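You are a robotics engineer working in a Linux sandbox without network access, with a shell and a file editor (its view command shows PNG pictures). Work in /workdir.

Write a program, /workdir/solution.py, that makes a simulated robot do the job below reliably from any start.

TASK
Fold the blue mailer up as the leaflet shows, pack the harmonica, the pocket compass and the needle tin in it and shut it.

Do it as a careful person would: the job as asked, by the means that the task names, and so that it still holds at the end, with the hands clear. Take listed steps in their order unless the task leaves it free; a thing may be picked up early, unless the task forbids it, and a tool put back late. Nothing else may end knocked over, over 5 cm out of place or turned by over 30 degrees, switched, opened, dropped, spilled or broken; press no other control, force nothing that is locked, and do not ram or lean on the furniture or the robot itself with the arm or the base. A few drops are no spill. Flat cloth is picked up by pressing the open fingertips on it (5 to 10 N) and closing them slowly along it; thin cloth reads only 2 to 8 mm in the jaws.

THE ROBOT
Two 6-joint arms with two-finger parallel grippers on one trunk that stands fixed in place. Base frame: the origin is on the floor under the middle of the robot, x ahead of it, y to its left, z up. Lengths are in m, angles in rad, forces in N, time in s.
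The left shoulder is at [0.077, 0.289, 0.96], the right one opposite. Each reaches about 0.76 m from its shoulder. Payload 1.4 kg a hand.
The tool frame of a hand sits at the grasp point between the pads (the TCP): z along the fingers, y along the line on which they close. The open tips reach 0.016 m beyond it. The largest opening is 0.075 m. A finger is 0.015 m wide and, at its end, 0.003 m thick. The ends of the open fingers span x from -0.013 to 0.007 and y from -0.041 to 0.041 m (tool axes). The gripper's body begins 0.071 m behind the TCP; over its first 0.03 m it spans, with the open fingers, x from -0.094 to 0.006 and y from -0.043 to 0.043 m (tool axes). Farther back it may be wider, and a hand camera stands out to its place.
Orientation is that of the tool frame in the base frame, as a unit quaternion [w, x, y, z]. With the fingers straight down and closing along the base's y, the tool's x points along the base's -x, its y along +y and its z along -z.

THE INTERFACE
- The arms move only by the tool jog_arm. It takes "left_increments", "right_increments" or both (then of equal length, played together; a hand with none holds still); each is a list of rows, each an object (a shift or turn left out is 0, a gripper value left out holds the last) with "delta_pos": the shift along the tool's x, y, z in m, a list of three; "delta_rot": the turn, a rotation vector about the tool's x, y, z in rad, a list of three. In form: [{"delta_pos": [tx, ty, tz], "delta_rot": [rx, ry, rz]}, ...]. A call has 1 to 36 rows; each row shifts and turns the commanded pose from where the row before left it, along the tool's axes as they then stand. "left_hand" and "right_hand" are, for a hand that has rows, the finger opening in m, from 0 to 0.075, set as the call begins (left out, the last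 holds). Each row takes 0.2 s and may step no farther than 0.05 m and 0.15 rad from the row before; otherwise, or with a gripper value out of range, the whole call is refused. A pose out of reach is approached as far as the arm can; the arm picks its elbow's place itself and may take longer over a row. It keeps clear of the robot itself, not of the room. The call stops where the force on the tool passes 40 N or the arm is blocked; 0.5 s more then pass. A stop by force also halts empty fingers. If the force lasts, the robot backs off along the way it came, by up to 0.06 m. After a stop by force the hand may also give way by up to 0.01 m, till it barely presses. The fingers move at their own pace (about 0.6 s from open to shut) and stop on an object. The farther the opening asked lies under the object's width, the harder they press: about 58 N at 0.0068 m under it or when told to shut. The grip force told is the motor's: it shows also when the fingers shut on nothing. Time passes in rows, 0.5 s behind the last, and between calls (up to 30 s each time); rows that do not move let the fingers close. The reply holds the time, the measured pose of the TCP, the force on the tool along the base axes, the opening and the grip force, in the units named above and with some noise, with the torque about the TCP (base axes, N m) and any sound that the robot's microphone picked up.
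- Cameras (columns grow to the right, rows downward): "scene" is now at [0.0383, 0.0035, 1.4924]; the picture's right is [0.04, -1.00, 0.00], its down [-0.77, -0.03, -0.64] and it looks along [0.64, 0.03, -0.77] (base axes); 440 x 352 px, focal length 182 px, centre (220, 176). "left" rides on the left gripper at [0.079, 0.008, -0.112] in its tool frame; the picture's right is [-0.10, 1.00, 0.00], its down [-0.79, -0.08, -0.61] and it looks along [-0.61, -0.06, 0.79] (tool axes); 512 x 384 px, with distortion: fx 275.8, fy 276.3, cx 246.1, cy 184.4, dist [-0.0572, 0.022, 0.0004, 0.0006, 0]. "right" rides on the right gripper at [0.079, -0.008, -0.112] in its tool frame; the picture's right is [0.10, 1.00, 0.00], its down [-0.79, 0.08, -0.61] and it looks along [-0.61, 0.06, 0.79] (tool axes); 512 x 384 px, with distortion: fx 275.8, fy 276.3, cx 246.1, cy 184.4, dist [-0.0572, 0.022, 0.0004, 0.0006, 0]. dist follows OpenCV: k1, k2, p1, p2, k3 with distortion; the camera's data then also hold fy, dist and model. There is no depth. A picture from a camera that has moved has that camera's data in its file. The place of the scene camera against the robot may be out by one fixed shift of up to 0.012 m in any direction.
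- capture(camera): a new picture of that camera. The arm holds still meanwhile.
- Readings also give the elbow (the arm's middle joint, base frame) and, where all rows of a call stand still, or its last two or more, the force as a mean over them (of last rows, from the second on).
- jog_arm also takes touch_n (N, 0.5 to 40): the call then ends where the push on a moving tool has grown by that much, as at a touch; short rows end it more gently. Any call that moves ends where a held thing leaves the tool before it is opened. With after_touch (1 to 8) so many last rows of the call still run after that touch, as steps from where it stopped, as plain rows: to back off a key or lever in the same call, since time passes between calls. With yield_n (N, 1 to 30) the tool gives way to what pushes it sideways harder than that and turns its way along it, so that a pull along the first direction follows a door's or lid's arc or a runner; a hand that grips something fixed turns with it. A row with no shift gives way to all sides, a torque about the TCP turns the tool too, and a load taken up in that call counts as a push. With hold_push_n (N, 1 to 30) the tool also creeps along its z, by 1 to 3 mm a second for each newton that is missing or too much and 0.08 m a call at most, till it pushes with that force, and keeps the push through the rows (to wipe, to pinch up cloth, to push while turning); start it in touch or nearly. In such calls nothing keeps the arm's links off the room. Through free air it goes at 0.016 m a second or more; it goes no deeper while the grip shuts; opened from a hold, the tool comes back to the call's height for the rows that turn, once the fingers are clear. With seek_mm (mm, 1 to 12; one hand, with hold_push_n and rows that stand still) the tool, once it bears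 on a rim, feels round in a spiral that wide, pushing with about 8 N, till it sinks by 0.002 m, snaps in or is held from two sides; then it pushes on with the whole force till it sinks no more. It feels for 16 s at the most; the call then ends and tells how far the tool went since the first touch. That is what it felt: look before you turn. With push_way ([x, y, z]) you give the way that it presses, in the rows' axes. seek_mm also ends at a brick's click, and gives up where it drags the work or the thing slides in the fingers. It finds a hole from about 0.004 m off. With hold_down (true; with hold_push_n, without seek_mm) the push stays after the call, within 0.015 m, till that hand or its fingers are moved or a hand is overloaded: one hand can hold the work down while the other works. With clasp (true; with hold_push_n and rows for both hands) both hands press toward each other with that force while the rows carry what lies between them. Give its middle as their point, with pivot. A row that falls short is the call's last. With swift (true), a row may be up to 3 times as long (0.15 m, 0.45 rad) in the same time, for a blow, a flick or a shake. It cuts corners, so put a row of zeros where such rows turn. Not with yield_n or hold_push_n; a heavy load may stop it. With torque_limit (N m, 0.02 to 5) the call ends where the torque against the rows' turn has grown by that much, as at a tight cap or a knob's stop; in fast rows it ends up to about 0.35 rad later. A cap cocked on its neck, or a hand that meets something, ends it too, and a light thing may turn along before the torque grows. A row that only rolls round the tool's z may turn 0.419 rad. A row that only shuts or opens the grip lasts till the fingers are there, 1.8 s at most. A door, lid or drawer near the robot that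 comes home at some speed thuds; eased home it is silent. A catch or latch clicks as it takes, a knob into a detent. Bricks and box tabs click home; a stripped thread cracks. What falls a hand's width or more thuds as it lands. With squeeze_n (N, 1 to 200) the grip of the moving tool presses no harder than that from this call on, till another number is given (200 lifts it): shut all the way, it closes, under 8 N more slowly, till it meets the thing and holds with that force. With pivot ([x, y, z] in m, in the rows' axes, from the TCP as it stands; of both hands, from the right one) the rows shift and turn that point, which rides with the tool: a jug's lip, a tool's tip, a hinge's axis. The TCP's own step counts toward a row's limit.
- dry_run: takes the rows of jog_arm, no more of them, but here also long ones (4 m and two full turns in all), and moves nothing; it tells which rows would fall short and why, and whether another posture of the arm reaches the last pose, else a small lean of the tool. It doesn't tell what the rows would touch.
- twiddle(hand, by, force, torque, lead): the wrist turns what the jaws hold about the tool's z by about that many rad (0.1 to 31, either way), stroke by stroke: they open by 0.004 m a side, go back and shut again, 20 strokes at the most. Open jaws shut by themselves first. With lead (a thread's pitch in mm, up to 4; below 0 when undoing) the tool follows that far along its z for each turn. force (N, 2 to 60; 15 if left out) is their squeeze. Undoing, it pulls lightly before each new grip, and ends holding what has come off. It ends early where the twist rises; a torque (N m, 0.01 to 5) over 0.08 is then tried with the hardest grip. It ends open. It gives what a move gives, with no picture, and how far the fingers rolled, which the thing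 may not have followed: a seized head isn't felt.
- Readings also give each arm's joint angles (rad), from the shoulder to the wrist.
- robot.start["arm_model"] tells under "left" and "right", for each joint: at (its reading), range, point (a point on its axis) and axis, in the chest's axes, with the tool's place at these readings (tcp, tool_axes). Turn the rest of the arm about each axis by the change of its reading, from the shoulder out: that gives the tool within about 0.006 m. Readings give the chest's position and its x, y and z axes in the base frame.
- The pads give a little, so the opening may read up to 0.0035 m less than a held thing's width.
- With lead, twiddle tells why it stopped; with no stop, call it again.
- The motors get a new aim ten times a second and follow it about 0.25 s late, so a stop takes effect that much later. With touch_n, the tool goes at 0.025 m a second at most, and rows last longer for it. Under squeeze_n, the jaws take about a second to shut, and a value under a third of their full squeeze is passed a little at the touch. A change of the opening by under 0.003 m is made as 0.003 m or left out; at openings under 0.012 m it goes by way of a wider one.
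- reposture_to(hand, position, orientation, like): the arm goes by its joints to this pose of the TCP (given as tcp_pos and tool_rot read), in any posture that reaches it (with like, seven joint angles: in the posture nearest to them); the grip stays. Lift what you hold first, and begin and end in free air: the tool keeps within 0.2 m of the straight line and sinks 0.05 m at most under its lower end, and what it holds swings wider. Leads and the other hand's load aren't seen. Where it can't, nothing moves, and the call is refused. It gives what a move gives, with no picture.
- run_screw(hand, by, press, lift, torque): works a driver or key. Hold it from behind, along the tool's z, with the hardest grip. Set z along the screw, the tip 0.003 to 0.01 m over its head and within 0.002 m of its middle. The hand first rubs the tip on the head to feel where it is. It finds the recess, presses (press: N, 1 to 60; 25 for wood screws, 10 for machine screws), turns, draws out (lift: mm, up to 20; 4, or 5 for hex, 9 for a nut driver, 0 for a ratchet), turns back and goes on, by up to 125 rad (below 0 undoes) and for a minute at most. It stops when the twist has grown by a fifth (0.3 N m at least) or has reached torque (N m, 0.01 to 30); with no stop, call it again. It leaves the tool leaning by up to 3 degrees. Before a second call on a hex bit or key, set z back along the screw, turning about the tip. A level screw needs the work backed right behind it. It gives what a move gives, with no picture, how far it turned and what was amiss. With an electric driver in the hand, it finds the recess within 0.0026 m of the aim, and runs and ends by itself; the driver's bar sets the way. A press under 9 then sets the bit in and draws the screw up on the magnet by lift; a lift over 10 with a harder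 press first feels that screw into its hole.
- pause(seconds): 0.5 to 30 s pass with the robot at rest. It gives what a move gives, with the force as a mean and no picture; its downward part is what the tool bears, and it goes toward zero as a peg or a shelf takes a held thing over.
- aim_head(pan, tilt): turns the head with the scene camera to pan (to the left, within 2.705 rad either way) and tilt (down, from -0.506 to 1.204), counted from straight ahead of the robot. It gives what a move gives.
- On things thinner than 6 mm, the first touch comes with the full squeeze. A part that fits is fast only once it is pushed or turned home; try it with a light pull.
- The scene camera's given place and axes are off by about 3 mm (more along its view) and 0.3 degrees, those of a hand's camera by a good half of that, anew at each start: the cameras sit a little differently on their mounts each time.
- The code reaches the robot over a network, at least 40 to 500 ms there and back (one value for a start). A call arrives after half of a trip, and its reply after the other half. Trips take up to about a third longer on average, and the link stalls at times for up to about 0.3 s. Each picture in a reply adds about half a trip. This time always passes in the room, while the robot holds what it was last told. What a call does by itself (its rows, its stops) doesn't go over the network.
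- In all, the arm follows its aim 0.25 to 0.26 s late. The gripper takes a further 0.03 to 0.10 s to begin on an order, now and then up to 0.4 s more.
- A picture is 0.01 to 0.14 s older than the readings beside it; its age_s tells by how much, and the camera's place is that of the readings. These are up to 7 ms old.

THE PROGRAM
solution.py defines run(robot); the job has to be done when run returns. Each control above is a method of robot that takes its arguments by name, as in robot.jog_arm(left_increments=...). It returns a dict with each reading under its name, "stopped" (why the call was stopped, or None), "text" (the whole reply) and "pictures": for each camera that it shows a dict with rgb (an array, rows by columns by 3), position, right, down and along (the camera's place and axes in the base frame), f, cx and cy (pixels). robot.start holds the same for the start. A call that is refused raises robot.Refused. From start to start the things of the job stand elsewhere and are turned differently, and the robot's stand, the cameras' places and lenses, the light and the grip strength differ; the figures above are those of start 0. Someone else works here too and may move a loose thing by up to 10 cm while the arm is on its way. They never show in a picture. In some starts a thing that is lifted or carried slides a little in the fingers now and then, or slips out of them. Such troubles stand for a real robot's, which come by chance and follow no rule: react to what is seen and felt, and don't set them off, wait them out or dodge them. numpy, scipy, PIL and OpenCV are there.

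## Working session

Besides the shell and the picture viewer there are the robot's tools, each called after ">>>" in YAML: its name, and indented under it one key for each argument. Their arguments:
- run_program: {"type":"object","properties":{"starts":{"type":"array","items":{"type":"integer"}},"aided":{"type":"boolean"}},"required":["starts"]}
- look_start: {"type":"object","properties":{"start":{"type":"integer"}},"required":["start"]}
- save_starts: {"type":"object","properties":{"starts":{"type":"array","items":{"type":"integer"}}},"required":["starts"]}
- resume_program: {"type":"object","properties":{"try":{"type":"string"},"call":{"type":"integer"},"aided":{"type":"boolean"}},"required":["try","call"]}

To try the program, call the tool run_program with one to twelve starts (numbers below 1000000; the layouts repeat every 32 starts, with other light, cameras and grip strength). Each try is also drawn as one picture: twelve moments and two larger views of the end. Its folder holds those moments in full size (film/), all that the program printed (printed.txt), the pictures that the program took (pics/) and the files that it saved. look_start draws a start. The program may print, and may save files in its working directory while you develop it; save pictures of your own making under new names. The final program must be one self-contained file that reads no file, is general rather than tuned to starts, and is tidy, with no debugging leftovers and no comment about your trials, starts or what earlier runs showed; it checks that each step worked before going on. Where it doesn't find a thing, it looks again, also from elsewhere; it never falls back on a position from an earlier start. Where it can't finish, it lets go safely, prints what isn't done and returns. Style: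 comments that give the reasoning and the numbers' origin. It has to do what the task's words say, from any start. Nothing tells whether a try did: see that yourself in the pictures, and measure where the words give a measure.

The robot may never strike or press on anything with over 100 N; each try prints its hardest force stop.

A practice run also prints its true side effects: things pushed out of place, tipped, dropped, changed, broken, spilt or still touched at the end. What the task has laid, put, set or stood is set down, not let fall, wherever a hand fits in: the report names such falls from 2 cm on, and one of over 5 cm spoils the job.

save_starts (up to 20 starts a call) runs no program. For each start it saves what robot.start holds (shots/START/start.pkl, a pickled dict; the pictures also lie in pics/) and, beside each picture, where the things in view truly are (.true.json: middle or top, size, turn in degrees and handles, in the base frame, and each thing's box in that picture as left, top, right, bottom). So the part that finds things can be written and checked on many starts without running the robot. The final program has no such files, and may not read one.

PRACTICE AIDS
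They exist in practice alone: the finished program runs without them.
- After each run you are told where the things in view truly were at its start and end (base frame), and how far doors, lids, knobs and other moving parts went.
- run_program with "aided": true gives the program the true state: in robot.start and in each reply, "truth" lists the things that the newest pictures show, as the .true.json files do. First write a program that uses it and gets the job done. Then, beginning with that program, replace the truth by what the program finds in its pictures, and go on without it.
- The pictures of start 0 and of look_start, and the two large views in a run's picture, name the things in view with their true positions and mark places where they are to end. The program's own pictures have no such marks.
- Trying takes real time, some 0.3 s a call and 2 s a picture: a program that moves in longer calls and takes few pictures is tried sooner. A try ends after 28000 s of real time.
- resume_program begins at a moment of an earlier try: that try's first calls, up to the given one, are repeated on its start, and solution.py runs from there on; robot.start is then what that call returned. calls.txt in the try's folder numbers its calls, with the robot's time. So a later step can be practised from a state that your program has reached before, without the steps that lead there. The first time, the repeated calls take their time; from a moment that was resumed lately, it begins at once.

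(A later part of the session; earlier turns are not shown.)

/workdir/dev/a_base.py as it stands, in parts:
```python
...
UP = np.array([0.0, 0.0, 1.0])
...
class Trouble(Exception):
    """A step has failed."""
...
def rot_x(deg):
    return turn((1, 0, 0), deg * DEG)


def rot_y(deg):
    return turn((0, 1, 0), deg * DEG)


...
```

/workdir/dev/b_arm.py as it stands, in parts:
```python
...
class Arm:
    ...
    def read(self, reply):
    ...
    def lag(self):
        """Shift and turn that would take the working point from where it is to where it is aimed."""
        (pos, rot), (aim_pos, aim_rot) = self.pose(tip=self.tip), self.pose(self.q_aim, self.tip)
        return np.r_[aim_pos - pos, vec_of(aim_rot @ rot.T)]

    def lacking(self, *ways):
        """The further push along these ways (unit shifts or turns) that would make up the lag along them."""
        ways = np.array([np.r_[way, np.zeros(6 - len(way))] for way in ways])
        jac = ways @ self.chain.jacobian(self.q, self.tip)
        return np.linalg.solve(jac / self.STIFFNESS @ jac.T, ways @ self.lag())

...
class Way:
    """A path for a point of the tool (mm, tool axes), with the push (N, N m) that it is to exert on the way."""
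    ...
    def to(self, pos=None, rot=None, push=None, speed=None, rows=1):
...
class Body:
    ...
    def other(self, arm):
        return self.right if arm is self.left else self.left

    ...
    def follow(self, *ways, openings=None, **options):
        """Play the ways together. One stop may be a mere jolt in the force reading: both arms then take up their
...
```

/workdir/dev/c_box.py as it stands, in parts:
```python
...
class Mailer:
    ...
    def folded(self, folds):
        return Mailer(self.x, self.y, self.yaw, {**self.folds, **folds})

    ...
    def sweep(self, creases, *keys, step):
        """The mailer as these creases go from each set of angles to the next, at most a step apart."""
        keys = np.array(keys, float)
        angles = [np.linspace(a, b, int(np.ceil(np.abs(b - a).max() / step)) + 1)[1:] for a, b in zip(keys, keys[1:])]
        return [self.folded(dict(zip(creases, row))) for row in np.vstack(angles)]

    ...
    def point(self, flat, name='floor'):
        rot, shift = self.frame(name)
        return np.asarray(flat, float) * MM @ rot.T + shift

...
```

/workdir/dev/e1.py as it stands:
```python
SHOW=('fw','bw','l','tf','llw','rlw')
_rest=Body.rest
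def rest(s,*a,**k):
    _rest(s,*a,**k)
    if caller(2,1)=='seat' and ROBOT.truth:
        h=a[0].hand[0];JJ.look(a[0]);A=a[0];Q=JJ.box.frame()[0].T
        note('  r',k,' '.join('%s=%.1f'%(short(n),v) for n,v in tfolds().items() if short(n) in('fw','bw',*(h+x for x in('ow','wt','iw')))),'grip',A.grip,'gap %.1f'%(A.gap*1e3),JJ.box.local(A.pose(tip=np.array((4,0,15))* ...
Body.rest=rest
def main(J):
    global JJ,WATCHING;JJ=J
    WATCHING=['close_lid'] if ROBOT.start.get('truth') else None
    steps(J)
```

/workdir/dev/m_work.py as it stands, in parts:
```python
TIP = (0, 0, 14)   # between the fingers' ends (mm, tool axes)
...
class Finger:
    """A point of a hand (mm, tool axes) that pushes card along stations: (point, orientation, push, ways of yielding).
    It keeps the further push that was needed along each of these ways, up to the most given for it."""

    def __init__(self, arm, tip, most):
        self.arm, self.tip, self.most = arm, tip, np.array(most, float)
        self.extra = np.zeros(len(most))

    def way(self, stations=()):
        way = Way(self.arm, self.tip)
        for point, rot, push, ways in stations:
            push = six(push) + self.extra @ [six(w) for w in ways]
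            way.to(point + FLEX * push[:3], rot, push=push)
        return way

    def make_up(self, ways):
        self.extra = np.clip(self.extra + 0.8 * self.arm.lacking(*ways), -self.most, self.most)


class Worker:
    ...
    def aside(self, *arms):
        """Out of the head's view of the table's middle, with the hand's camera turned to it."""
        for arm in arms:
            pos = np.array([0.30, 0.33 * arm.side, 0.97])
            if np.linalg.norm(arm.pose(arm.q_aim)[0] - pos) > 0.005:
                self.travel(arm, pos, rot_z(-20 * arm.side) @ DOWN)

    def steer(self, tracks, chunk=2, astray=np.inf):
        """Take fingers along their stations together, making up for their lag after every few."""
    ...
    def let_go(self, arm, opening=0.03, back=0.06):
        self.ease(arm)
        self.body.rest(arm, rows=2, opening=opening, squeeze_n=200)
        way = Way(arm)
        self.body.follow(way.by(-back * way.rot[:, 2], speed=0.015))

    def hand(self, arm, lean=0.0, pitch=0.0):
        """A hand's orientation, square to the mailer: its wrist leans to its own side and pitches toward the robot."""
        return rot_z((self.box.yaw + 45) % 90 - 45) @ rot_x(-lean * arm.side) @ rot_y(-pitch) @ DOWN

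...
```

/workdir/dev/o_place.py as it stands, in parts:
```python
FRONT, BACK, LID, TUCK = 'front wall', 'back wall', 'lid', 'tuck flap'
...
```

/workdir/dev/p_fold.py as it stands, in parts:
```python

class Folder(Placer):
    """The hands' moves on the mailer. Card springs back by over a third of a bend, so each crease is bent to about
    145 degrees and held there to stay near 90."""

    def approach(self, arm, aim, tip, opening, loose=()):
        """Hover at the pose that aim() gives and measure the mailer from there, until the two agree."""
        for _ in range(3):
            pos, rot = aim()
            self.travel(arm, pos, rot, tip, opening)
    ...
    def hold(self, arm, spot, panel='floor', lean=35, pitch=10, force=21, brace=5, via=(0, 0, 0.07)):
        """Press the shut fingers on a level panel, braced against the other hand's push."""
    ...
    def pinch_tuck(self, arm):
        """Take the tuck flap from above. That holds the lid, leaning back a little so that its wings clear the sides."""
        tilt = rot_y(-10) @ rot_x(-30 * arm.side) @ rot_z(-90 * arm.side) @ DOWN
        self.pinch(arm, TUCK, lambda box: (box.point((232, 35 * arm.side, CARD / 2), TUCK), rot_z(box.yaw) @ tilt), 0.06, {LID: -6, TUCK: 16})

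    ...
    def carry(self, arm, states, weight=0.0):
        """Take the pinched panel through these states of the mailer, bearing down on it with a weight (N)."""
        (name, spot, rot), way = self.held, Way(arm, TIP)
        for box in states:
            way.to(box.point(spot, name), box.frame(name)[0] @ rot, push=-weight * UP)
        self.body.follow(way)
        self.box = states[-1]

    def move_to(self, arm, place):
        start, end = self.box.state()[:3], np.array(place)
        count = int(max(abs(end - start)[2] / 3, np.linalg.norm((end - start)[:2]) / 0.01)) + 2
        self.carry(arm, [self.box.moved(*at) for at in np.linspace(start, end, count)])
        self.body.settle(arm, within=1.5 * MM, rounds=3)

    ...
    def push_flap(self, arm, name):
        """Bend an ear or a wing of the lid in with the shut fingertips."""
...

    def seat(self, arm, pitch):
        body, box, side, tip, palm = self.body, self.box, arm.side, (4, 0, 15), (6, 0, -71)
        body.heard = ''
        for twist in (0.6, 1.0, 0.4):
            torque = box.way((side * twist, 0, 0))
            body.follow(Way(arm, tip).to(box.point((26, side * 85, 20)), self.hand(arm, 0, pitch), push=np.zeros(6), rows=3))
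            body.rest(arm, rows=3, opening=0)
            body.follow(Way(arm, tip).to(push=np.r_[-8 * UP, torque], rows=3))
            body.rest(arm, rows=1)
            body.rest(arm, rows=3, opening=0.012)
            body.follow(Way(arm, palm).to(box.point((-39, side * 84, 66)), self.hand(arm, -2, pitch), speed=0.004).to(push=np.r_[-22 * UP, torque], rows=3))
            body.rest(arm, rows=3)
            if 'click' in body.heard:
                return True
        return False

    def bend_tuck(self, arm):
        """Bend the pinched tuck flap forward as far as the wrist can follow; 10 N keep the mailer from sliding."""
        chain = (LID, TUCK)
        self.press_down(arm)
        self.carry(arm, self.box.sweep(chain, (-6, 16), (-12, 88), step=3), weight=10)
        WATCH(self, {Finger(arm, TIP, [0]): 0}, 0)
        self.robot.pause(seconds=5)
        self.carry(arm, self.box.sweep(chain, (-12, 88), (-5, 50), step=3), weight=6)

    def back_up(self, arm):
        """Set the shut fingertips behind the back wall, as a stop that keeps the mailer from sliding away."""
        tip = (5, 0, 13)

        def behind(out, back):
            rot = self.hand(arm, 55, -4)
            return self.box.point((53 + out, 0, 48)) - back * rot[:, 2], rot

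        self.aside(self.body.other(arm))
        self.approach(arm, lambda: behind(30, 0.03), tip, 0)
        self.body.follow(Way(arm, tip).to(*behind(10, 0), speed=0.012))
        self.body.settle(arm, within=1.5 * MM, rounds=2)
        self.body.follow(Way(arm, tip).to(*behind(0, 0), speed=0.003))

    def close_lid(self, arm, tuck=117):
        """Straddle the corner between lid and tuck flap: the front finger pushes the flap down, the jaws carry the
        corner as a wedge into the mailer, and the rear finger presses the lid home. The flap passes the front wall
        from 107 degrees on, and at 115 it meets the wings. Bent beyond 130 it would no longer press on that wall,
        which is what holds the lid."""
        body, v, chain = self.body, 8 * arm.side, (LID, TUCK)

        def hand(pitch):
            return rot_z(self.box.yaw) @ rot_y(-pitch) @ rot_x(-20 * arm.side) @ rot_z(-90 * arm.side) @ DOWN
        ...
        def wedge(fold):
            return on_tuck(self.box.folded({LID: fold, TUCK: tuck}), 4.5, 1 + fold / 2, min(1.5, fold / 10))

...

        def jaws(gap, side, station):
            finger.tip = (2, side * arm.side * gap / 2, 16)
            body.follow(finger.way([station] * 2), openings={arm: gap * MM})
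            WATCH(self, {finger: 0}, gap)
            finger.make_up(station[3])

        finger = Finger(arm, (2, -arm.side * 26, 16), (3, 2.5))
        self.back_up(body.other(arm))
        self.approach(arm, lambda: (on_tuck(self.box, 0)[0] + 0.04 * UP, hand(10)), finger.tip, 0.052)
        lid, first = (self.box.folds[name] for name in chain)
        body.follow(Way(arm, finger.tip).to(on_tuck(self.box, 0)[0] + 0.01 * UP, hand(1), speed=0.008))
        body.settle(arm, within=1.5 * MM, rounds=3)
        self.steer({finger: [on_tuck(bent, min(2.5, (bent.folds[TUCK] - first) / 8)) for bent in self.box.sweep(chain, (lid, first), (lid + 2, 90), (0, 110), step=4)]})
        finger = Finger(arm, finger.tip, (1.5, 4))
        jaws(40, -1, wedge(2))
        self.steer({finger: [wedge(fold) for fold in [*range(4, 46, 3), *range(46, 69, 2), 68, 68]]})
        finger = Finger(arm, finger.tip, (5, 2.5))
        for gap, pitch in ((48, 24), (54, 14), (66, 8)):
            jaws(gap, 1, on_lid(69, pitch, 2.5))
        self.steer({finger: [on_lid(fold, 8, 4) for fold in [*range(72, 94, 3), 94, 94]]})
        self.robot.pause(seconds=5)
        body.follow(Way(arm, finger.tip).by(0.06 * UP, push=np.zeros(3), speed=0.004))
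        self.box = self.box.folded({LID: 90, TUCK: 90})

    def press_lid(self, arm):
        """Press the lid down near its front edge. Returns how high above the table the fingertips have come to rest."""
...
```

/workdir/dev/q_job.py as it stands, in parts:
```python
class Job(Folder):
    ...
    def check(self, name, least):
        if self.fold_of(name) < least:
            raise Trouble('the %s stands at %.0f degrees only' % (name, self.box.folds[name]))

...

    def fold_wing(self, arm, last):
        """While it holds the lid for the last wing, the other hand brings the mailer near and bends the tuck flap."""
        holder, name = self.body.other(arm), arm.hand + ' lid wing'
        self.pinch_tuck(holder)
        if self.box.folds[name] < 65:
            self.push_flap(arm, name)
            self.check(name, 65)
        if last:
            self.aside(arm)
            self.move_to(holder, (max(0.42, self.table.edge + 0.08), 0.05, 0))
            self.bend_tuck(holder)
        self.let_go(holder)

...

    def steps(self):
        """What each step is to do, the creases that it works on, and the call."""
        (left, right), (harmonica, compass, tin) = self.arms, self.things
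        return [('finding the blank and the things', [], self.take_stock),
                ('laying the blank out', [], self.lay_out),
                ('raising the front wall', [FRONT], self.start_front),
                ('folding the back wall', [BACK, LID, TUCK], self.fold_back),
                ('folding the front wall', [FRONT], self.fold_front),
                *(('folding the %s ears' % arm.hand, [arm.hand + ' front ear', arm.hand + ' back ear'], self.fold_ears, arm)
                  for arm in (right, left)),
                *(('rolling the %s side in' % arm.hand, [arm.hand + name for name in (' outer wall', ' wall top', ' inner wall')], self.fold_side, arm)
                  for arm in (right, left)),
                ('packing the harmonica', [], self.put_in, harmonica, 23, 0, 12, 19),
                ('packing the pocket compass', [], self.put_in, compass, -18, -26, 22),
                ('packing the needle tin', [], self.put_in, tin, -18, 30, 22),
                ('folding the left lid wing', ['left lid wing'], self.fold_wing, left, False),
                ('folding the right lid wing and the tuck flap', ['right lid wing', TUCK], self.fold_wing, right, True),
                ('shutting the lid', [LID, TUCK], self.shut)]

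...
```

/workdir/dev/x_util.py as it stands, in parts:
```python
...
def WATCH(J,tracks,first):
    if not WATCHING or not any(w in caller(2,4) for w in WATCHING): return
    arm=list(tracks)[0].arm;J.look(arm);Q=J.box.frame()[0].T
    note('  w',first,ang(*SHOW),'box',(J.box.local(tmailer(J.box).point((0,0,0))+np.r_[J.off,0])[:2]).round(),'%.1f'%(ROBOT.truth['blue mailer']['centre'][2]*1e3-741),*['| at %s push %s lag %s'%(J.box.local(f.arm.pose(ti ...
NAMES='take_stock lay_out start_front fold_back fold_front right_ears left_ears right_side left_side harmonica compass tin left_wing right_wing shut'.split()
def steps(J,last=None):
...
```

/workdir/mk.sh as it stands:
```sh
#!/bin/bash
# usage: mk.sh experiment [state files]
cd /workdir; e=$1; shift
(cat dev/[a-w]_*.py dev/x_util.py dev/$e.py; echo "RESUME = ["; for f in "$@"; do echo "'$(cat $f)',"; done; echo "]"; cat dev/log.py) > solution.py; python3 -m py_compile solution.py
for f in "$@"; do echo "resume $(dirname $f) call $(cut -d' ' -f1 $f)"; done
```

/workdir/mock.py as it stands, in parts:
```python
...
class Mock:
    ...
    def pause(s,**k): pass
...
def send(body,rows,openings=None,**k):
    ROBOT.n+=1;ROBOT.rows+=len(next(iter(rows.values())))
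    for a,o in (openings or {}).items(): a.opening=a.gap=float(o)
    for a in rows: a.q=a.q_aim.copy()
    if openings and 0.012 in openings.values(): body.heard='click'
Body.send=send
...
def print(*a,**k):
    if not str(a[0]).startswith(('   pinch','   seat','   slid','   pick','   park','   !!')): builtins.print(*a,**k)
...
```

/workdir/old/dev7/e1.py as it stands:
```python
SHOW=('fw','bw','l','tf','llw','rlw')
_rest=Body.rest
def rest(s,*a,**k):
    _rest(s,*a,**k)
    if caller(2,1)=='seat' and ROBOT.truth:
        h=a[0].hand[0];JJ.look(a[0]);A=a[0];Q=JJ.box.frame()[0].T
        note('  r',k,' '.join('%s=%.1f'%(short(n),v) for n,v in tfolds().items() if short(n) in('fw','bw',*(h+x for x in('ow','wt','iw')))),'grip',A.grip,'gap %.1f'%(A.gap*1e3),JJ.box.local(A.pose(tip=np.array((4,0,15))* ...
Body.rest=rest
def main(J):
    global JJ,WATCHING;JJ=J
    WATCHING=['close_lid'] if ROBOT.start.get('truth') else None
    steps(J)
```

View /workdir/v/a.png

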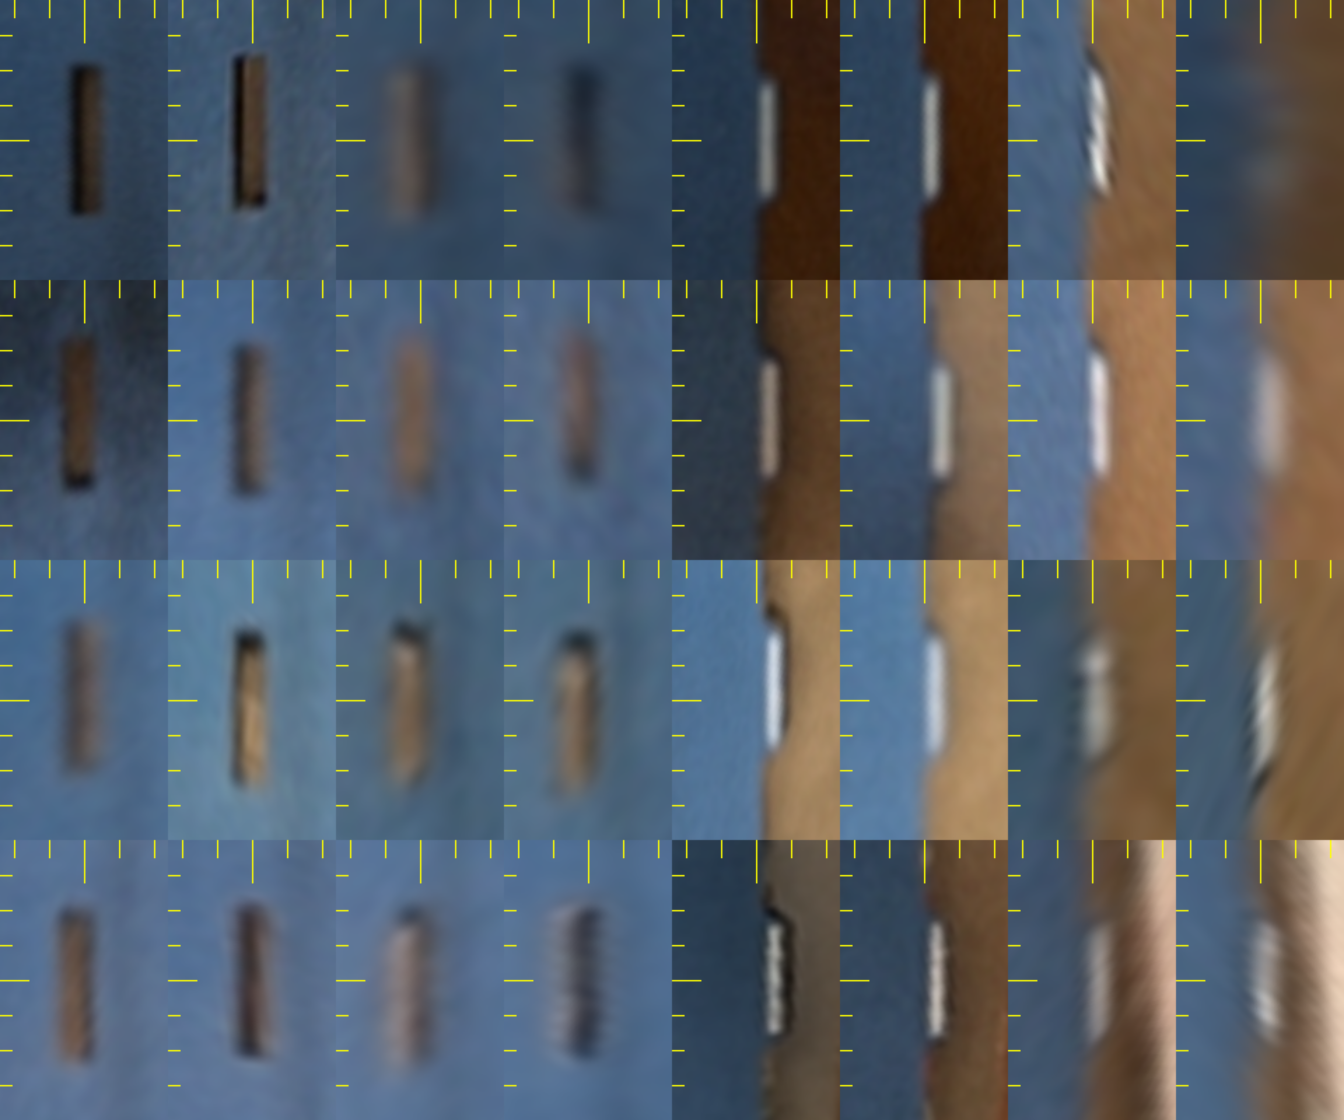

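```bash
cd /workdir; grep -rn "squeeze_n" old dev --include=*.py | cut -c1-220 | head -40; ls runs | tail -60 | tr '\n' ' '; ls runs/078_start48 | grep state; grep -n "checkpoint" runs/078_start48/notes.txt runs/078_start56/notes.txt
```

```text
old/e/e15.py:8:        B.rest(R,rows=3,opening=0,squeeze_n=s);w('sq %d'%s)
old/e/e15.py:10:    B.rest(R,rows=3,opening=0,squeeze_n=200);w('full')
old/e/e13.py:6:    B.rest(R,rows=3,opening=0,squeeze_n=15);w('sq 15')
old/e/e13.py:7:    B.rest(R,rows=3,opening=0,squeeze_n=7);w('sq 7')
old/e/e13.py:9:    B.rest(R,rows=3,opening=0.03,squeeze_n=200);w('open')
old/e/e17.py:5:    B.rest(arm,rows=5,opening=0,squeeze_n=25);print(name,'gap',arm.gap*1e3,arm.grip)
old/dev4/e15.py:8:        B.rest(R,rows=3,opening=0,squeeze_n=s);w('sq %d'%s)
old/dev4/e15.py:10:    B.rest(R,rows=3,opening=0,squeeze_n=200);w('full')
old/dev4/e13.py:6:    B.rest(R,rows=3,opening=0,squeeze_n=15);w('sq 15')
old/dev4/e13.py:7:    B.rest(R,rows=3,opening=0,squeeze_n=7);w('sq 7')
old/dev4/e13.py:9:    B.rest(R,rows=3,opening=0.03,squeeze_n=200);w('open')
old/dev4/m_job.py:413:            body.rest(arm, rows=3, opening=0, squeeze_n=squeeze)
old/dev4/m_job.py:418:        body.rest(arm, rows=2, opening=0.03, squeeze_n=200)
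old/dev4/e17.py:5:    B.rest(arm,rows=5,opening=0,squeeze_n=25);print(name,'gap',arm.gap*1e3,arm.grip)
old/dev7/m_work.py:112:        self.body.rest(arm, rows=2, opening=opening, squeeze_n=200)
old/dev7/n_pack.py:96:                body.rest(arm, rows=5, opening=0, squeeze_n=25)
old/dev7/n_pack.py:134:        body.rest(arm, rows=3, opening=opening, squeeze_n=200)
old/dev3/e15.py:8:        B.rest(R,rows=3,opening=0,squeeze_n=s);w('sq %d'%s)
old/dev3/e15.py:10:    B.rest(R,rows=3,opening=0,squeeze_n=200);w('full')
old/dev3/e13.py:6:    B.rest(R,rows=3,opening=0,squeeze_n=15);w('sq 15')
old/dev3/e13.py:7:    B.rest(R,rows=3,opening=0,squeeze_n=7);w('sq 7')
old/dev3/e13.py:9:    B.rest(R,rows=3,opening=0.03,squeeze_n=200);w('open')
old/dev3/m_job.py:413:            body.rest(arm, rows=3, opening=0, squeeze_n=squeeze)
old/dev3/m_job.py:418:        body.rest(arm, rows=2, opening=0.03, squeeze_n=200)
old/dev3/e17.py:5:    B.rest(arm,rows=5,opening=0,squeeze_n=25);print(name,'gap',arm.gap*1e3,arm.grip)
old/dev5/m_work.py:112:        self.body.rest(arm, rows=2, opening=opening, squeeze_n=200)
old/dev5/n_pack.py:98:                body.rest(arm, rows=5, opening=0, squeeze_n=25)
old/dev5/n_pack.py:129:        body.rest(arm, rows=3, opening=opening, squeeze_n=200)
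old/dev6/m_work.py:112:        self.body.rest(arm, rows=2, opening=opening, squeeze_n=200)
old/dev6/n_pack.py:98:                body.rest(arm, rows=5, opening=0, squeeze_n=25)
old/dev6/n_pack.py:129:        body.rest(arm, rows=3, opening=opening, squeeze_n=200)
dev/m_work.py:112:        self.body.rest(arm, rows=2, opening=opening, squeeze_n=200)
dev/n_pack.py:96:                body.rest(arm, rows=5, opening=0, squeeze_n=25)
dev/n_pack.py:134:        body.rest(arm, rows=3, opening=opening, squeeze_n=200)
050_start24 051_start24 052_start24 053_start24 054_start24 055_start24 056_start24 057_start24 058_start13 058_start16 058_start2 058_start21 058_start23 058_start25 059_start24 060_start24 061_start24 062_start0 062_start13 062_start2 062_start22 063_start0 063_start13 063_start2 063_start24 064_start2 065_start2 066_start0 067_start13 067_start22 067_start24 067_start5 068_start13 068_start22 068_start24 068_start5 069_start13 070_start13 071_start13 072_start13 073_start13 074_start13 075_start13 076_start32 076_start33 076_start35 076_start38 077_start32 078_start34 078_start37 078_start41 078_start44 078_start45 078_start47 078_start48 078_start52 078_start54 078_start56 078_start57 078_start60 state_fold_back.txt
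state_fold_front.txt
state_lay_out.txt
state_left_ears.txt
state_right_ears.txt
state_start_front.txt
state_take_stock.txt
runs/078_start48/notes.txt:9:90 == checkpoint take_stock t 103.8
runs/078_start48/notes.txt:29:180 == checkpoint lay_out t None
runs/078_start48/notes.txt:37:252 == checkpoint start_front t 301.8
runs/078_start48/notes.txt:55:393 == checkpoint fold_back t None
runs/078_start48/notes.txt:60:439 == checkpoint fold_front t None
runs/078_start48/notes.txt:68:541 == checkpoint right_ears t 674.6
runs/078_start48/notes.txt:76:647 == checkpoint left_ears t 806.4
runs/078_start56/notes.txt:9:85 == checkpoint take_stock t 130.6
runs/078_start56/notes.txt:25:149 == checkpoint lay_out t None
runs/078_start56/notes.txt:33:221 == checkpoint start_front t 353.4
runs/078_start56/notes.txt:43:342 == checkpoint fold_back t None
runs/078_start56/notes.txt:48:391 == checkpoint fold_front t None
runs/078_start56/notes.txt:56:496 == checkpoint right_ears t 824.9
runs/078_start56/notes.txt:64:603 == checkpoint left_ears t 1000.6
```

```bash
cd /workdir; sed -n 395,422p old/dev4/m_job.py; cat old/e/e15.py old/e/e13.py; cat dev/n_pack.py
```

```text
        keys = [(88.3 + 108 * np.cos(a * DEG), 108 * np.sin(a * DEG), 52, 1.5 * min(1, (a - 30) / 40), a - 180) for a in range(30, 91, 5)]
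        keys += [(v, w, lean, 3, slope) for v, w, lean, slope in np.vstack([np.linspace(a, b, 5)[1:] for a, b in (
            ((88, 108, 52, -90), (70, 102, 50, -68)), ((70, 102, 50, -68), (55, 91, 45, -45)), ((55, 91, 45, -45), (47, 78, 34, -22)),
            ((47, 78, 34, -22), (44.7, 66, 25, 0)), ((44.7, 66, 25, 0), (42, 50, 15, 20)), ((42, 50, 15, 20), (40.5, 35, 6, 35)))])]
        stations = [station(*key) for key in keys]
        start, rot = stations[0][:2]
        body.follow(Way(arm, tip).to(start + box.way((0, 0.04 * side, 0.01)), rot, speed=0.015).to(start, speed=0.01), openings={arm: gap * MM})
        body.settle(arm, within=2 * MM, rounds=2)
        self.steer(arm, tip, stations + stations[-1:] * 4, (9, 2.5), watch=watch)
        tip, rot = (2, 0, 15), self.hand(arm, 0, 28)
        body.follow(Way(arm, tip).to(box.point((-5, side * 72, 33)), rot, push=-2 * UP, rows=3), openings={arm: 0.036})
        body.follow(Way(arm, tip).to(box.point((-5, side * 82, 32)), rot, push=-1 * UP, rows=3), openings={arm: 0.022})
        body.heard = ''
        body.rest(arm, rows=3, opening=0)
        body.follow(Way(arm, tip).to(push=-13 * UP, rows=3))
        top = arm.pose()[0][2]
        for squeeze in (12, 8, 5):
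            body.rest(arm, rows=3, opening=0, squeeze_n=squeeze)
            if watch: watch(squeeze);watch(squeeze)
            if top - arm.pose()[0][2] > 0.008:
                break
        body.follow(Way(arm, tip).by(-arm.lag()[:3], push=np.zeros(3), rows=3))
        body.rest(arm, rows=2, opening=0.03, squeeze_n=200)
        way = Way(arm)
        body.follow(way.by(-0.1 * way.rot[:, 2], speed=0.015))
        self.box = box.folded({arm.hand + name: 90 for name in (' outer wall', ' wall top', ' inner wall')})
        return 'click' in body.heard
def main(J):
    L,R=J.arms;B=J.body;box=J.box
    def w(t,A=R): J.look(A);print(t,ang(*N).split('|')[0],'at',box.local(A.pose(tip=A.tip)[0]),'F',A.force,'gap %.1f'%(A.gap*1e3))
    N=('fw','bw','row','rwt','riw')
    w('start')
    B.follow(Way(R,(2,0,15)).to(push=-15*UP,rows=3));w('down 15')
    for s in (10,7,4,2):
        B.rest(R,rows=3,opening=0,squeeze_n=s);w('sq %d'%s)
    B.follow(Way(R,(2,0,15)).by(-R.lag()[:3],push=np.zeros(3),rows=3));w('0')
    B.rest(R,rows=3,opening=0,squeeze_n=200);w('full')
    N=('fw','bw','low','lwt','liw')
    J.look(L);box=J.box=tmailer(J.box)
    tip=(2,0,15);p=box.point((0,83,67));rot=J.hand(L,0,28)
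    B.follow(Way(L,tip).to(p+0.02*UP,rot),openings={L:0});B.settle(L)
    B.follow(Way(L,tip).to(p,speed=0.005));w('touch',L)
    for f in (4,8,14):
        B.follow(Way(L,tip).to(push=-f*UP,rows=3));w('press %d'%f,L)
    B.follow(Way(L,tip).to(push=np.zeros(3),rows=3).by(0.05*UP));w('off',L)
    cheat(J,L,None);stat(J)
    checkpoint(J,'two')
def main(J):
    L,R=J.arms;B=J.body;N=('fw','bw','rfe','rbe','row','rwt','riw');box=J.box
    def w(t): J.look(R);print(t,ang(*N));show(R,'   ',box)
    w('start')
    B.follow(Way(R,(2,0,15)).to(push=-15*UP,rows=3));w('down 15')
    B.rest(R,rows=3,opening=0,squeeze_n=15);w('sq 15')
    B.rest(R,rows=3,opening=0,squeeze_n=7);w('sq 7')
    B.follow(Way(R,(2,0,15)).to(push=np.zeros(3),rows=3));w('0')
    B.rest(R,rows=3,opening=0.03,squeeze_n=200);w('open')
    checkpoint(J,'side')


GRASP = (-1, 0, 10)    # the point of the pads that holds a thing (mm, tool axes) ...
GRASP_HEIGHT = 0.010   # ... this far above its underside, which leaves the fingertips 4 mm over the table


class Packer(Worker):
    """Finds, picks up and sets down the three things."""
    grip = None   # of the thing that is being carried: the thing, the hand, its turn on the table and its tilt

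    def find_things(self, things, views, tints):
        for thing in things:
            others = [other.pos for other in self.things if other.pos is not None and other is not thing]

            def allowed(places):
                return self.table.near_bare(places) & np.all([np.linalg.norm(places - p, axis=2) > 0.025 for p in others], 0)

            score, pos, yaw = thing.search(views, tints, np.array([0.5, 0.0]), (0.33, 0.69), 3 * MM, np.arange(-90, 90, 10), allowed)
            print('   found', thing.name, '%.2f' % score, pos * 1e3, yaw)
            thing.pos, thing.yaw = (pos, yaw) if score > 0.35 else (None, 0.0)

    def search_table(self, things):
        """Look the whole table over again for things that are not where they were."""
        self.aside(*self.arms)
        views = []
        for arm in self.arms:
            views += self.look_over(arm)
            self.aside(arm)
        self.find_things(things, views, [tints_of(view, self.box) for view in views])

    def spot(self, arm, thing):
        """Look for the thing within 12 cm of where it was, then place it to a millimetre; unseen, it counts as lost."""
        views = [self.look(arm)]
        tints = [tints_of(views[0], self.box)]
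        _, pos, yaw = thing.search(views, tints, thing.pos, 0.12, 3 * MM, np.arange(-90, 90, 7.5), self.table.near_bare)
        score, pos, yaw = thing.search(views, tints, pos, 0.006, MM, yaw + np.arange(-9, 10, 1.5))
        SPOTTED(self, thing, views[0], score, pos, yaw)
        thing.pos, thing.yaw = pos if score > 0.3 else None, yaw
        if thing.round and score > 0.3:
            thing.find_loop(views[0], tints[0])

    def fits(self, arm, pos, rot, opening, tree, room=0.004):
        """Whether the open hand can come down on a place, and lift off from it."""
        at = np.r_[pos, TABLE + GRASP_HEIGHT]
        postures = [arm.reaches(p, rot, GRASP) for p in (at, at + 0.04 * UP, at - 0.085 * rot[:, 2])]
        return all(postures) and self.gaps(tree, np.array([arm.balls(q[0], opening, loaded=False) for q in postures])).min() > room

    @staticmethod
    def opening_for(thing):
        return min(0.075, thing.width + 0.024)

    def grips(self, thing, tilts):
        """The ways to take a thing, best first: hand, the hand's turn on the table, and its pitch and lean."""
        tree, found = self.obstacles(thing, lowest=0.008), []
        for arm in self.arms:
            bearing, distance = self.bearing(arm, thing.pos)
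            for yaw in bearing + np.arange(-90, 91, 15) if thing.round else thing.yaw + np.array([0, 180]):
                cost = abs(wrap(yaw - bearing)) / 90 + 6 * distance
                if thing.round:   # keep the loop from under the fingers; aslant, it needs no room in the mailer
                    aside = abs(abs(wrap(thing.yaw - yaw)) - 90)
                    cost += 3 * (aside < 35) + 1 * (aside > 58)
                found += [(cost + 0.4 * rank, arm, yaw, tilt) for rank, tilt in enumerate(tilts)]
        for _, arm, yaw, (pitch, lean) in sorted(found, key=lambda grip: grip[0]):
            tilt = rot_x(lean) @ rot_y(-pitch) @ DOWN
            if self.fits(arm, thing.pos, rot_z(yaw) @ tilt, self.opening_for(thing), tree):
                yield arm, yaw, tilt

    def pick(self, thing, tilts):
        """Take a thing and lift it by 3 cm. Returns how far ahead of the pads it sits, or None where no such grip fits."""
        body, hovering = self.body, None
        for _ in range(12):
            if thing.pos is None:
                self.search_table([thing])
                hovering = None
            if thing.pos is None:
                raise Trouble('the %s is not on the table' % thing.name)
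            grip = next(self.grips(thing, tilts), None)
            if grip is None:
                return None
            arm, yaw, tilt = grip
            rot, at = rot_z(yaw) @ tilt, np.r_[thing.pos, TABLE + GRASP_HEIGHT]
            hover = at - 0.085 * rot[:, 2]
            if hovering is not arm or np.linalg.norm(arm.pose(arm.q_aim, arm.tip)[0] - hover) > 0.02:
                self.aside(body.other(arm))
                self.travel(arm, hover, rot, GRASP, self.opening_for(thing))
                body.settle(arm, within=2 * MM, rounds=2)
                hovering = arm
                self.spot(arm, thing)
                continue
            hovering = None
            body.follow(Way(arm, GRASP).to(hover, rot).to(at - 0.025 * rot[:, 2], speed=0.015))
            body.settle(arm, within=1.5 * MM)
            body.follow(Way(arm, GRASP).to(at, speed=0.006))
            body.settle(arm, within=1.5 * MM, rounds=2)
            if arm.lag()[2] > -0.006:   # else a finger has come down on the thing
                body.rest(arm, rows=5, opening=0, squeeze_n=25)
                body.follow(Way(arm, GRASP).by(0.03 * UP * self.holds(arm, thing), speed=0.008))
            print('   pick', thing.name, arm.hand, 'gap %.1f' % (arm.gap * 1e3))
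            if not self.holds(arm, thing):
                self.let_go(arm, self.opening_for(thing), back=0.085)
                continue
            spots = (thing.cloud()[::2] - 0.005 * UP - at) @ rot + np.array(GRASP) * MM
            arm.load, self.grip = np.c_[spots, np.full(len(spots), 0.008)], (thing, *grip)
            thing.pos, thing.yaw = None, thing.yaw - yaw
            ahead = self.offset(arm, thing)
            if abs(ahead) < thing.length / 6:
                return ahead
            self.lay(at[:2], yaw)   # so far from the pads, it would soon slip out
        raise Trouble('the %s could not be picked up' % thing.name)

    @staticmethod
    def holds(arm, thing):
        return -0.004 < arm.gap - thing.width < 0.007

    def offset(self, arm, thing):
        """How far ahead of the pads' middle the held thing sits. The fingers hide much of its outline."""
        self.body.settle(arm, within=3 * MM, rounds=1)
        view, (pos, rot) = self.look(arm), arm.pose(tip=np.array(GRASP) * MM)
        ahead = unit(cross(rot[:, 1], UP))
        score, seen, _ = thing.search([view], [tints_of(view)], pos[:2], 0.025, MM, [np.arctan2(ahead[1], ahead[0]) / DEG],
                                      lambda places: np.abs((places - pos[:2]) @ rot[:2, 1]) < 0.004, pos[2] - GRASP_HEIGHT, on_wood=False)
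        IN_HAND(self, thing, view, score, (seen - pos[:2]) @ ahead[:2], pos, ahead)
        return (seen - pos[:2]) @ ahead[:2] if score > 0.13 else 0.0

    def set_down(self, at, rot, opening, nudge=(0, 0, 0)):
        """Lower the carried thing the last bit and open the fingers."""
        body, (thing, arm, _, _) = self.body, self.grip
        body.follow(Way(arm, GRASP).to(at + 0.008 * UP, rot, speed=0.008))
        body.settle(arm, within=1.5 * MM, rounds=2)
        body.follow(Way(arm, GRASP).to(at + 0.002 * UP, speed=0.004).to(at + nudge, speed=0.003))
        if not self.holds(arm, thing):
            raise Trouble('the %s has slipped from the fingers' % thing.name)
        arm.load, self.grip = Arm.load, None
        body.rest(arm, rows=3, opening=opening, squeeze_n=200)

    def lay(self, pos, yaw):
        """Put the carried thing on the table, and see where it has come to lie."""
        thing, arm, _, tilt = self.grip
        rot, at = rot_z(yaw) @ tilt, np.r_[pos, TABLE + GRASP_HEIGHT]
        self.travel(arm, at + 0.03 * UP, rot, GRASP)
        self.set_down(at, rot, self.opening_for(thing))
        self.body.follow(Way(arm, GRASP).by(-0.085 * rot[:, 2], speed=0.015))
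        thing.pos, thing.yaw = pos, thing.yaw + yaw
        self.spot(arm, thing)

    def put_away(self, keep_out):
        """Lay the carried thing at the nearest place that keeps off these points and where the hand can take it again."""
        (thing, arm, _, tilt), table = self.grip, self.table
        taken = table.distance(np.vstack([keep_out] + [other.cloud()[:, :2] for other in self.things if other.pos is not None]))
        places, tree = table.places[::2, ::2].reshape(-1, 2), self.obstacles(lowest=0.008)
        reach = np.linalg.norm(places - arm.chain.point[0, :2], axis=1)
        places = places[(reach < 0.53) & (reach > 0.25) & (table.room(places) > 0.06) & (taken[table.cell(places)] > thing.width / 2 + 0.015)]
        cost = np.linalg.norm(places - arm.pose()[0][:2], axis=1) - 2 * np.minimum(taken[table.cell(places)], 0.06)
        for pos in places[np.argsort(cost)]:
            yaw = self.bearing(arm, pos)[0]
            discs = thing.balls(pos, yaw)
            if ((taken[table.cell(discs)] > discs[:, 2] + 0.012) & (discs[:, 0] - discs[:, 2] > table.edge + 0.015)).all() and \
                    all(self.fits(arm, pos, rot_z(yaw) @ t, self.opening_for(thing), tree, 0.012) for t in (tilt, rot_y(-19) @ DOWN)):
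                print('   park', thing.name, pos * 1e3)
                return self.lay(pos, yaw)
        self.lay(arm.pose(tip=np.array(GRASP) * MM)[0][:2], self.grip[2])

    def park(self, thing, keep_out):
        """Move a thing out of the way, with any grip that fits."""
        if self.pick(thing, [(22, 0), (10, 0), (0, 0), (32, 0), (10, 10), (10, -10), (42, 0), (10, 20), (10, -20)]) is None:
            self.rake(thing)
        else:
            self.put_away(keep_out)

    def rake(self, thing):
        """Draw a thing that no grip fits toward the middle of a hand's reach, with the shut fingertips on its top.
        The hand leans sideways, since its camera would meet the table if it pitched that far."""
        body, tip, top = self.body, (1, 0, 14), np.r_[thing.pos, TABLE + thing.HEIGHT]
        arm = self.left if top[1] > 0 else self.right
        bearing, distance = self.bearing(arm, top)
        lean = np.interp(distance, (0.4, 0.68), (10, 52))
        rot = rot_z(bearing) @ rot_y(-lean) @ rot_z(-90 * arm.side * (lean > 30)) @ DOWN
        stroke = np.array([0.45, 0.28 * arm.side, top[2]]) - top
        stroke *= min(1, 0.09 / np.linalg.norm(stroke))
        self.aside(body.other(arm))
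        self.travel(arm, top + 0.04 * UP, rot, tip, 0)
        body.settle(arm, within=2 * MM, rounds=2)
        body.follow(Way(arm, tip).to(top, speed=0.006).to(push=-6 * UP, rows=2).by(stroke, push=2 * unit(stroke) - 6 * UP, speed=0.005))
        self.ease(arm)
        body.follow(Way(arm, tip).by(0.06 * UP, speed=0.012))
        thing.pos = thing.pos + stroke[:2]
        self.spot(arm, thing)

    def in_box(self, arm, thing):
        """Whether the thing's outline shows on the mailer's floor. The harmonica's is faint, as it mirrors the card."""
        pos = self.box.point((-35, 30 * arm.side, 170))
        self.aside(self.body.other(arm))
        view = self.look_from(arm, pos, self.hand(arm, 0, np.interp(self.bearing(arm, pos)[1], (0.43, 0.55), (0, 25))))
        score, seen, yaw = thing.search([view], [tints_of(view)], self.box.point((0, 0, 0))[:2], (0.04, 0.065), 2 * MM,
                                        np.arange(-90, 90, 6), floor=TABLE + CARD * MM, on_wood=False)
        IN_BOX(self, thing, view, score, seen, yaw)
        return score > (0.35 if thing.length > 0.06 else 0.58)

    def pack(self, thing, u, v, pitch, lean=0.0):
        """Lay a thing at (u, v) on the mailer's floor: lengthwise from front to back, or with a lean across the back.
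        The last 5 mm take it toward the back, since the tuck flap needs room behind the front wall."""
        body, tilts = self.body, [(pitch, 0), (pitch - 7, 0), (pitch + 7, 0)]
        if thing.pos is None:
            self.search_table([thing])
        if thing.pos is None and any(self.in_box(arm, thing) for arm in self.arms):
            return
        for _ in range(5):
            ahead = self.pick(thing, tilts)
            if ahead is not None:
                break
            self.park(thing, self.box.cloud()[:, :2])
        else:
            raise Trouble('no grip on the %s fits into the mailer' % thing.name)
        box, (_, arm, _, tilt) = self.box, self.grip
        spin = -90 * arm.side if lean else 0
        rot = rot_z(box.yaw) @ rot_y(-lean) @ rot_z(spin) @ tilt
        at = box.point((u, v, CARD + 11 + lean / 6)) - ahead * box.way(rot_z(spin)[:, 0])
        self.travel(arm, at + box.way((-0.025, 0, 0.11)), rot, GRASP)
        body.follow(Way(arm, GRASP).to(at + 0.066 * UP, speed=0.012))
        body.settle(arm, within=1.5 * MM)
        self.set_down(at, rot, thing.width + 0.009, box.way((0.005, 0, 0)))
        body.follow(Way(arm, GRASP).by(box.way((-0.006, 0, 0.03)), speed=0.008).by(box.way((-0.024, 0, 0.08)), speed=0.012))
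        if not self.in_box(arm, thing):
            self.search_table([thing])
        if thing.pos is not None:
            raise Trouble('the %s is not in the mailer' % thing.name)
```

```bash
cd /workdir; mkdir -p old/dev8 && cp dev/*.py old/dev8/ && python3 - <<'E'
import re
def sub(path,a,b):
    s=open(path).read();assert s.count(a)==1,(path,a,s.count(a));open(path,'w').write(s.replace(a,b))
sub('dev/m_work.py','''    It keeps the further push that was needed along each of these ways, up to the most given for it."""

    def __init__(self, arm, tip, most):
        self.arm, self.tip, self.most = arm, tip, np.array(most, float)
''','''    It keeps the further push that was needed along each of these ways, between the least and the most given for it."""

    def __init__(self, arm, tip, most, least=None):
        self.arm, self.tip, self.most = arm, tip, np.array(most, float)
        self.least = -self.most if least is None else np.array(least, float)
''')
sub('dev/m_work.py','''        self.extra = np.clip(self.extra + 0.8 * self.arm.lacking(*ways), -self.most, self.most)
''','''        wanted = self.extra + 0.8 * self.arm.lacking(*ways)
        if ((wanted < self.least) | (wanted > self.most)).any():   # a push that can't grow mustn't be counted on
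            wanted = self.extra + 0.8 * np.array([self.arm.lacking(way)[0] for way in ways])
        self.extra = np.clip(wanted, self.least, self.most)
''')
s=open('dev/p_fold.py').read()
a=s.index('    def seat(self');b=s.index('    def back_up(self')
s=s[:a]+'''    def seat(self, arm, pitch):
        body, box, side, tip, palm = self.body, self.box, arm.side, (4, 0, 15), (6, 0, -71)
        body.heard = ''
        for squeeze, twist in SEATS:
            torque = box.way((side * twist, 0, 0))
            body.follow(Way(arm, tip).to(box.point((34, side * 85, 22)), self.hand(arm, 0, pitch), push=np.zeros(6), rows=3))
            body.rest(arm, rows=3, opening=0, squeeze_n=200)
            body.rest(arm, rows=3, opening=0, squeeze_n=squeeze)
            body.follow(Way(arm, palm).to(box.point((-26, side * 84, 66)), self.hand(arm, -2, pitch), push=np.r_[-10 * UP, torque], speed=0.004))
            body.rest(arm, rows=1)
            body.follow(Way(arm, palm).to(push=np.r_[-22 * UP, torque], rows=3))
            body.rest(arm, rows=3)
            if 'click' in body.heard:
                return True
            body.rest(arm, rows=2, opening=0.016, squeeze_n=200)
        return False

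    def bend_tuck(self, arm):
        """Bend the pinched tuck flap forward as far as the wrist can follow; 4 N keep the mailer from tipping."""
        chain = (LID, TUCK)
        self.carry(arm, self.box.sweep(chain, [self.box.folds[name] for name in chain], (-6, 25), (-10, 86), step=3), weight=4)
        WATCH(self, {Finger(arm, TIP, [0]): 0}, 0)
        self.robot.pause(seconds=5)
        self.carry(arm, self.box.sweep(chain, (-10, 86), (-3, 48), step=3), weight=2)

'''+s[b:]
s=s.replace('''        self.aside(self.body.other(arm))
        self.approach(arm, lambda: behind(30, 0.03), tip, 0)''','''        self.approach(arm, lambda: behind(30, 0.03), tip, 0)''')
s=s.replace('''        self.back_up(body.other(arm))
''','')
s=s.replace('def close_lid(self, arm, tuck=117):','def close_lid(self, arm, tuck=120):')
s=s.replace('''        finger = Finger(arm, finger.tip, (1.5, 4))
        jaws(40, -1, wedge(2))
        self.steer({finger: [wedge(fold) for fold in [*range(4, 46, 3), *range(46, 69, 2), 68, 68]]})
''','''        finger = Finger(arm, finger.tip, (1.5, 7), (-7, -4))
        jaws(40, -1, wedge(2))
        self.steer({finger: [wedge(fold) for fold in [*range(4, 46, 3), *range(46, 69, 2), 68, 68]]})
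        for _ in range(5):
            if arm.lag()[2] > -0.003:
                break
            self.steer({finger: [wedge(68)] * 2})
        else:
            raise Trouble('the tuck flap does not pass the front wall')
''')
s=s.replace('''        self.box = self.box.folded({LID: 90, TUCK: 90})
        self.hold(arm, (190''','''        self.box = self.box.folded({LID: 90, TUCK: 90})
        self.hold(arm, (190''')
s=s.replace('''class Folder(Placer):''','''SEATS = ((8, 0.3), (5, 0.6), (12, 0.3))


class Folder(Placer):''')
open('dev/p_fold.py','w').write(s)
s=open('dev/q_job.py').read()
a=s.index('    def fold_wing(self');b=s.index('    def steps(self')
s=s[:a]+'''    def fold_wing(self, arm):
        holder, name = self.body.other(arm), arm.hand + ' lid wing'
        if self.box.folds[name] < 65:
            self.pinch_tuck(holder)
            self.push_flap(arm, name)
            self.check(name, 65)
            self.let_go(holder)

    def fold_tuck(self):
        """The left hand draws the mailer to where its wrist turns farthest, and bends the flap there."""
        left, right = self.arms
        self.pinch_tuck(left)
        self.move_to(left, (max(0.42, self.table.edge + 0.08), 0.05, 0))
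        self.back_up(right)
        self.bend_tuck(left)
        self.let_go(left)
        self.aside(left)
        self.check(TUCK, 28)

    def shut(self):
        left, right = self.arms
        if self.box.folds[LID] < 65:
            self.back_up(right)
            self.close_lid(left)
            self.aside(left, right)
            self.check(LID, 65)
        height = self.press_lid(left)
        print('   lid height %.1f' % (height * 1e3))
        self.aside(left)
        self.check(LID, 72)

'''+s[b:]
s=s.replace('''self.fold_wing, left, False),
                ('folding the right lid wing and the tuck flap', ['right lid wing', TUCK], self.fold_wing, right, True),''','''self.fold_wing, left),
                ('folding the right lid wing', ['right lid wing'], self.fold_wing, right),
                ('folding the tuck flap', [LID, TUCK], self.fold_tuck),''')
open('dev/q_job.py','w').write(s)
sub('dev/x_util.py','right_wing shut','right_wing tuck shut')
sub('dev/e1.py',"['close_lid']","['close_lid','bend_tuck']")
E
sed -n '/def pinch_tuck/,/^$/p' dev/p_fold.py; ./mk.sh e1; sed -i 's/if openings and 0.012 in openings.values()/if k.get("squeeze_n",200)<15/' mock.py; python3 mock.py runs/078_start60/state_left_ears.txt runs/078_start34/state_left_ears.txt runs/078_start47/state_left_ears.txt
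```

```text
    def pinch_tuck(self, arm):
        """Take the tuck flap from above. That holds the lid, leaning back a little so that its wings clear the sides."""
        tilt = rot_y(-10) @ rot_x(-30 * arm.side) @ rot_z(-90 * arm.side) @ DOWN
        self.pinch(arm, TUCK, lambda box: (box.point((232, 35 * arm.side, CARD / 2), TUCK), rot_z(box.yaw) @ tilt), 0.06, {LID: -6, TUCK: 16})

#### runs/078_start60/state_left_ears.txt
   lid height 65.9
#### runs/078_start34/state_left_ears.txt
     ! room l 8 travel<pick
     ! room l 8 pick<pack
   lid height 65.9
#### runs/078_start47/state_left_ears.txt
   lid height 65.9
```

```bash
cd /workdir; python3 - <<'E'
def sub(path,a,b):
    s=open(path).read();assert s.count(a)==1,(path,a,s.count(a));open(path,'w').write(s.replace(a,b))
sub('dev/p_fold.py','''    def pinch_tuck(self, arm):''','''    def pinch_tuck(self, arm, fold=16):''')
sub('dev/p_fold.py','''tilt = rot_y(-10) @ rot_x(-30 * arm.side)''','''tilt = rot_y(6 - fold) @ rot_x(-30 * arm.side)''')
sub('dev/p_fold.py','''0.06, {LID: -6, TUCK: 16})''','''0.06, {LID: -6, TUCK: fold})''')
sub('dev/q_job.py','''        self.pinch_tuck(left)
''','''        self.pinch_tuck(left, np.clip(self.box.folds[TUCK], 16, 45))
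''')
sub('dev/p_fold.py',"(-6, 25), (-10, 86)","(-7, 48), (-10, 86)")
s=open('dev/e1.py').read().replace("    steps(J)","    steps(J,'left_side' if 0<getattr(J,'done',0)<9 else None)")
open('dev/e5.py','w').write(s)
E
./mk.sh e5 runs/078_start48/state_left_ears.txt runs/078_start56/state_left_ears.txt runs/078_start60/state_left_wing.txt runs/078_start54/state_left_wing.txt; python3 mock.py runs/078_start60/state_left_wing.txt
```

```text
resume runs/078_start48 call 647
resume runs/078_start56 call 603
resume runs/078_start60 call 1139
resume runs/078_start54 call 1059
#### runs/078_start60/state_left_wing.txt
   lid height 65.9
```

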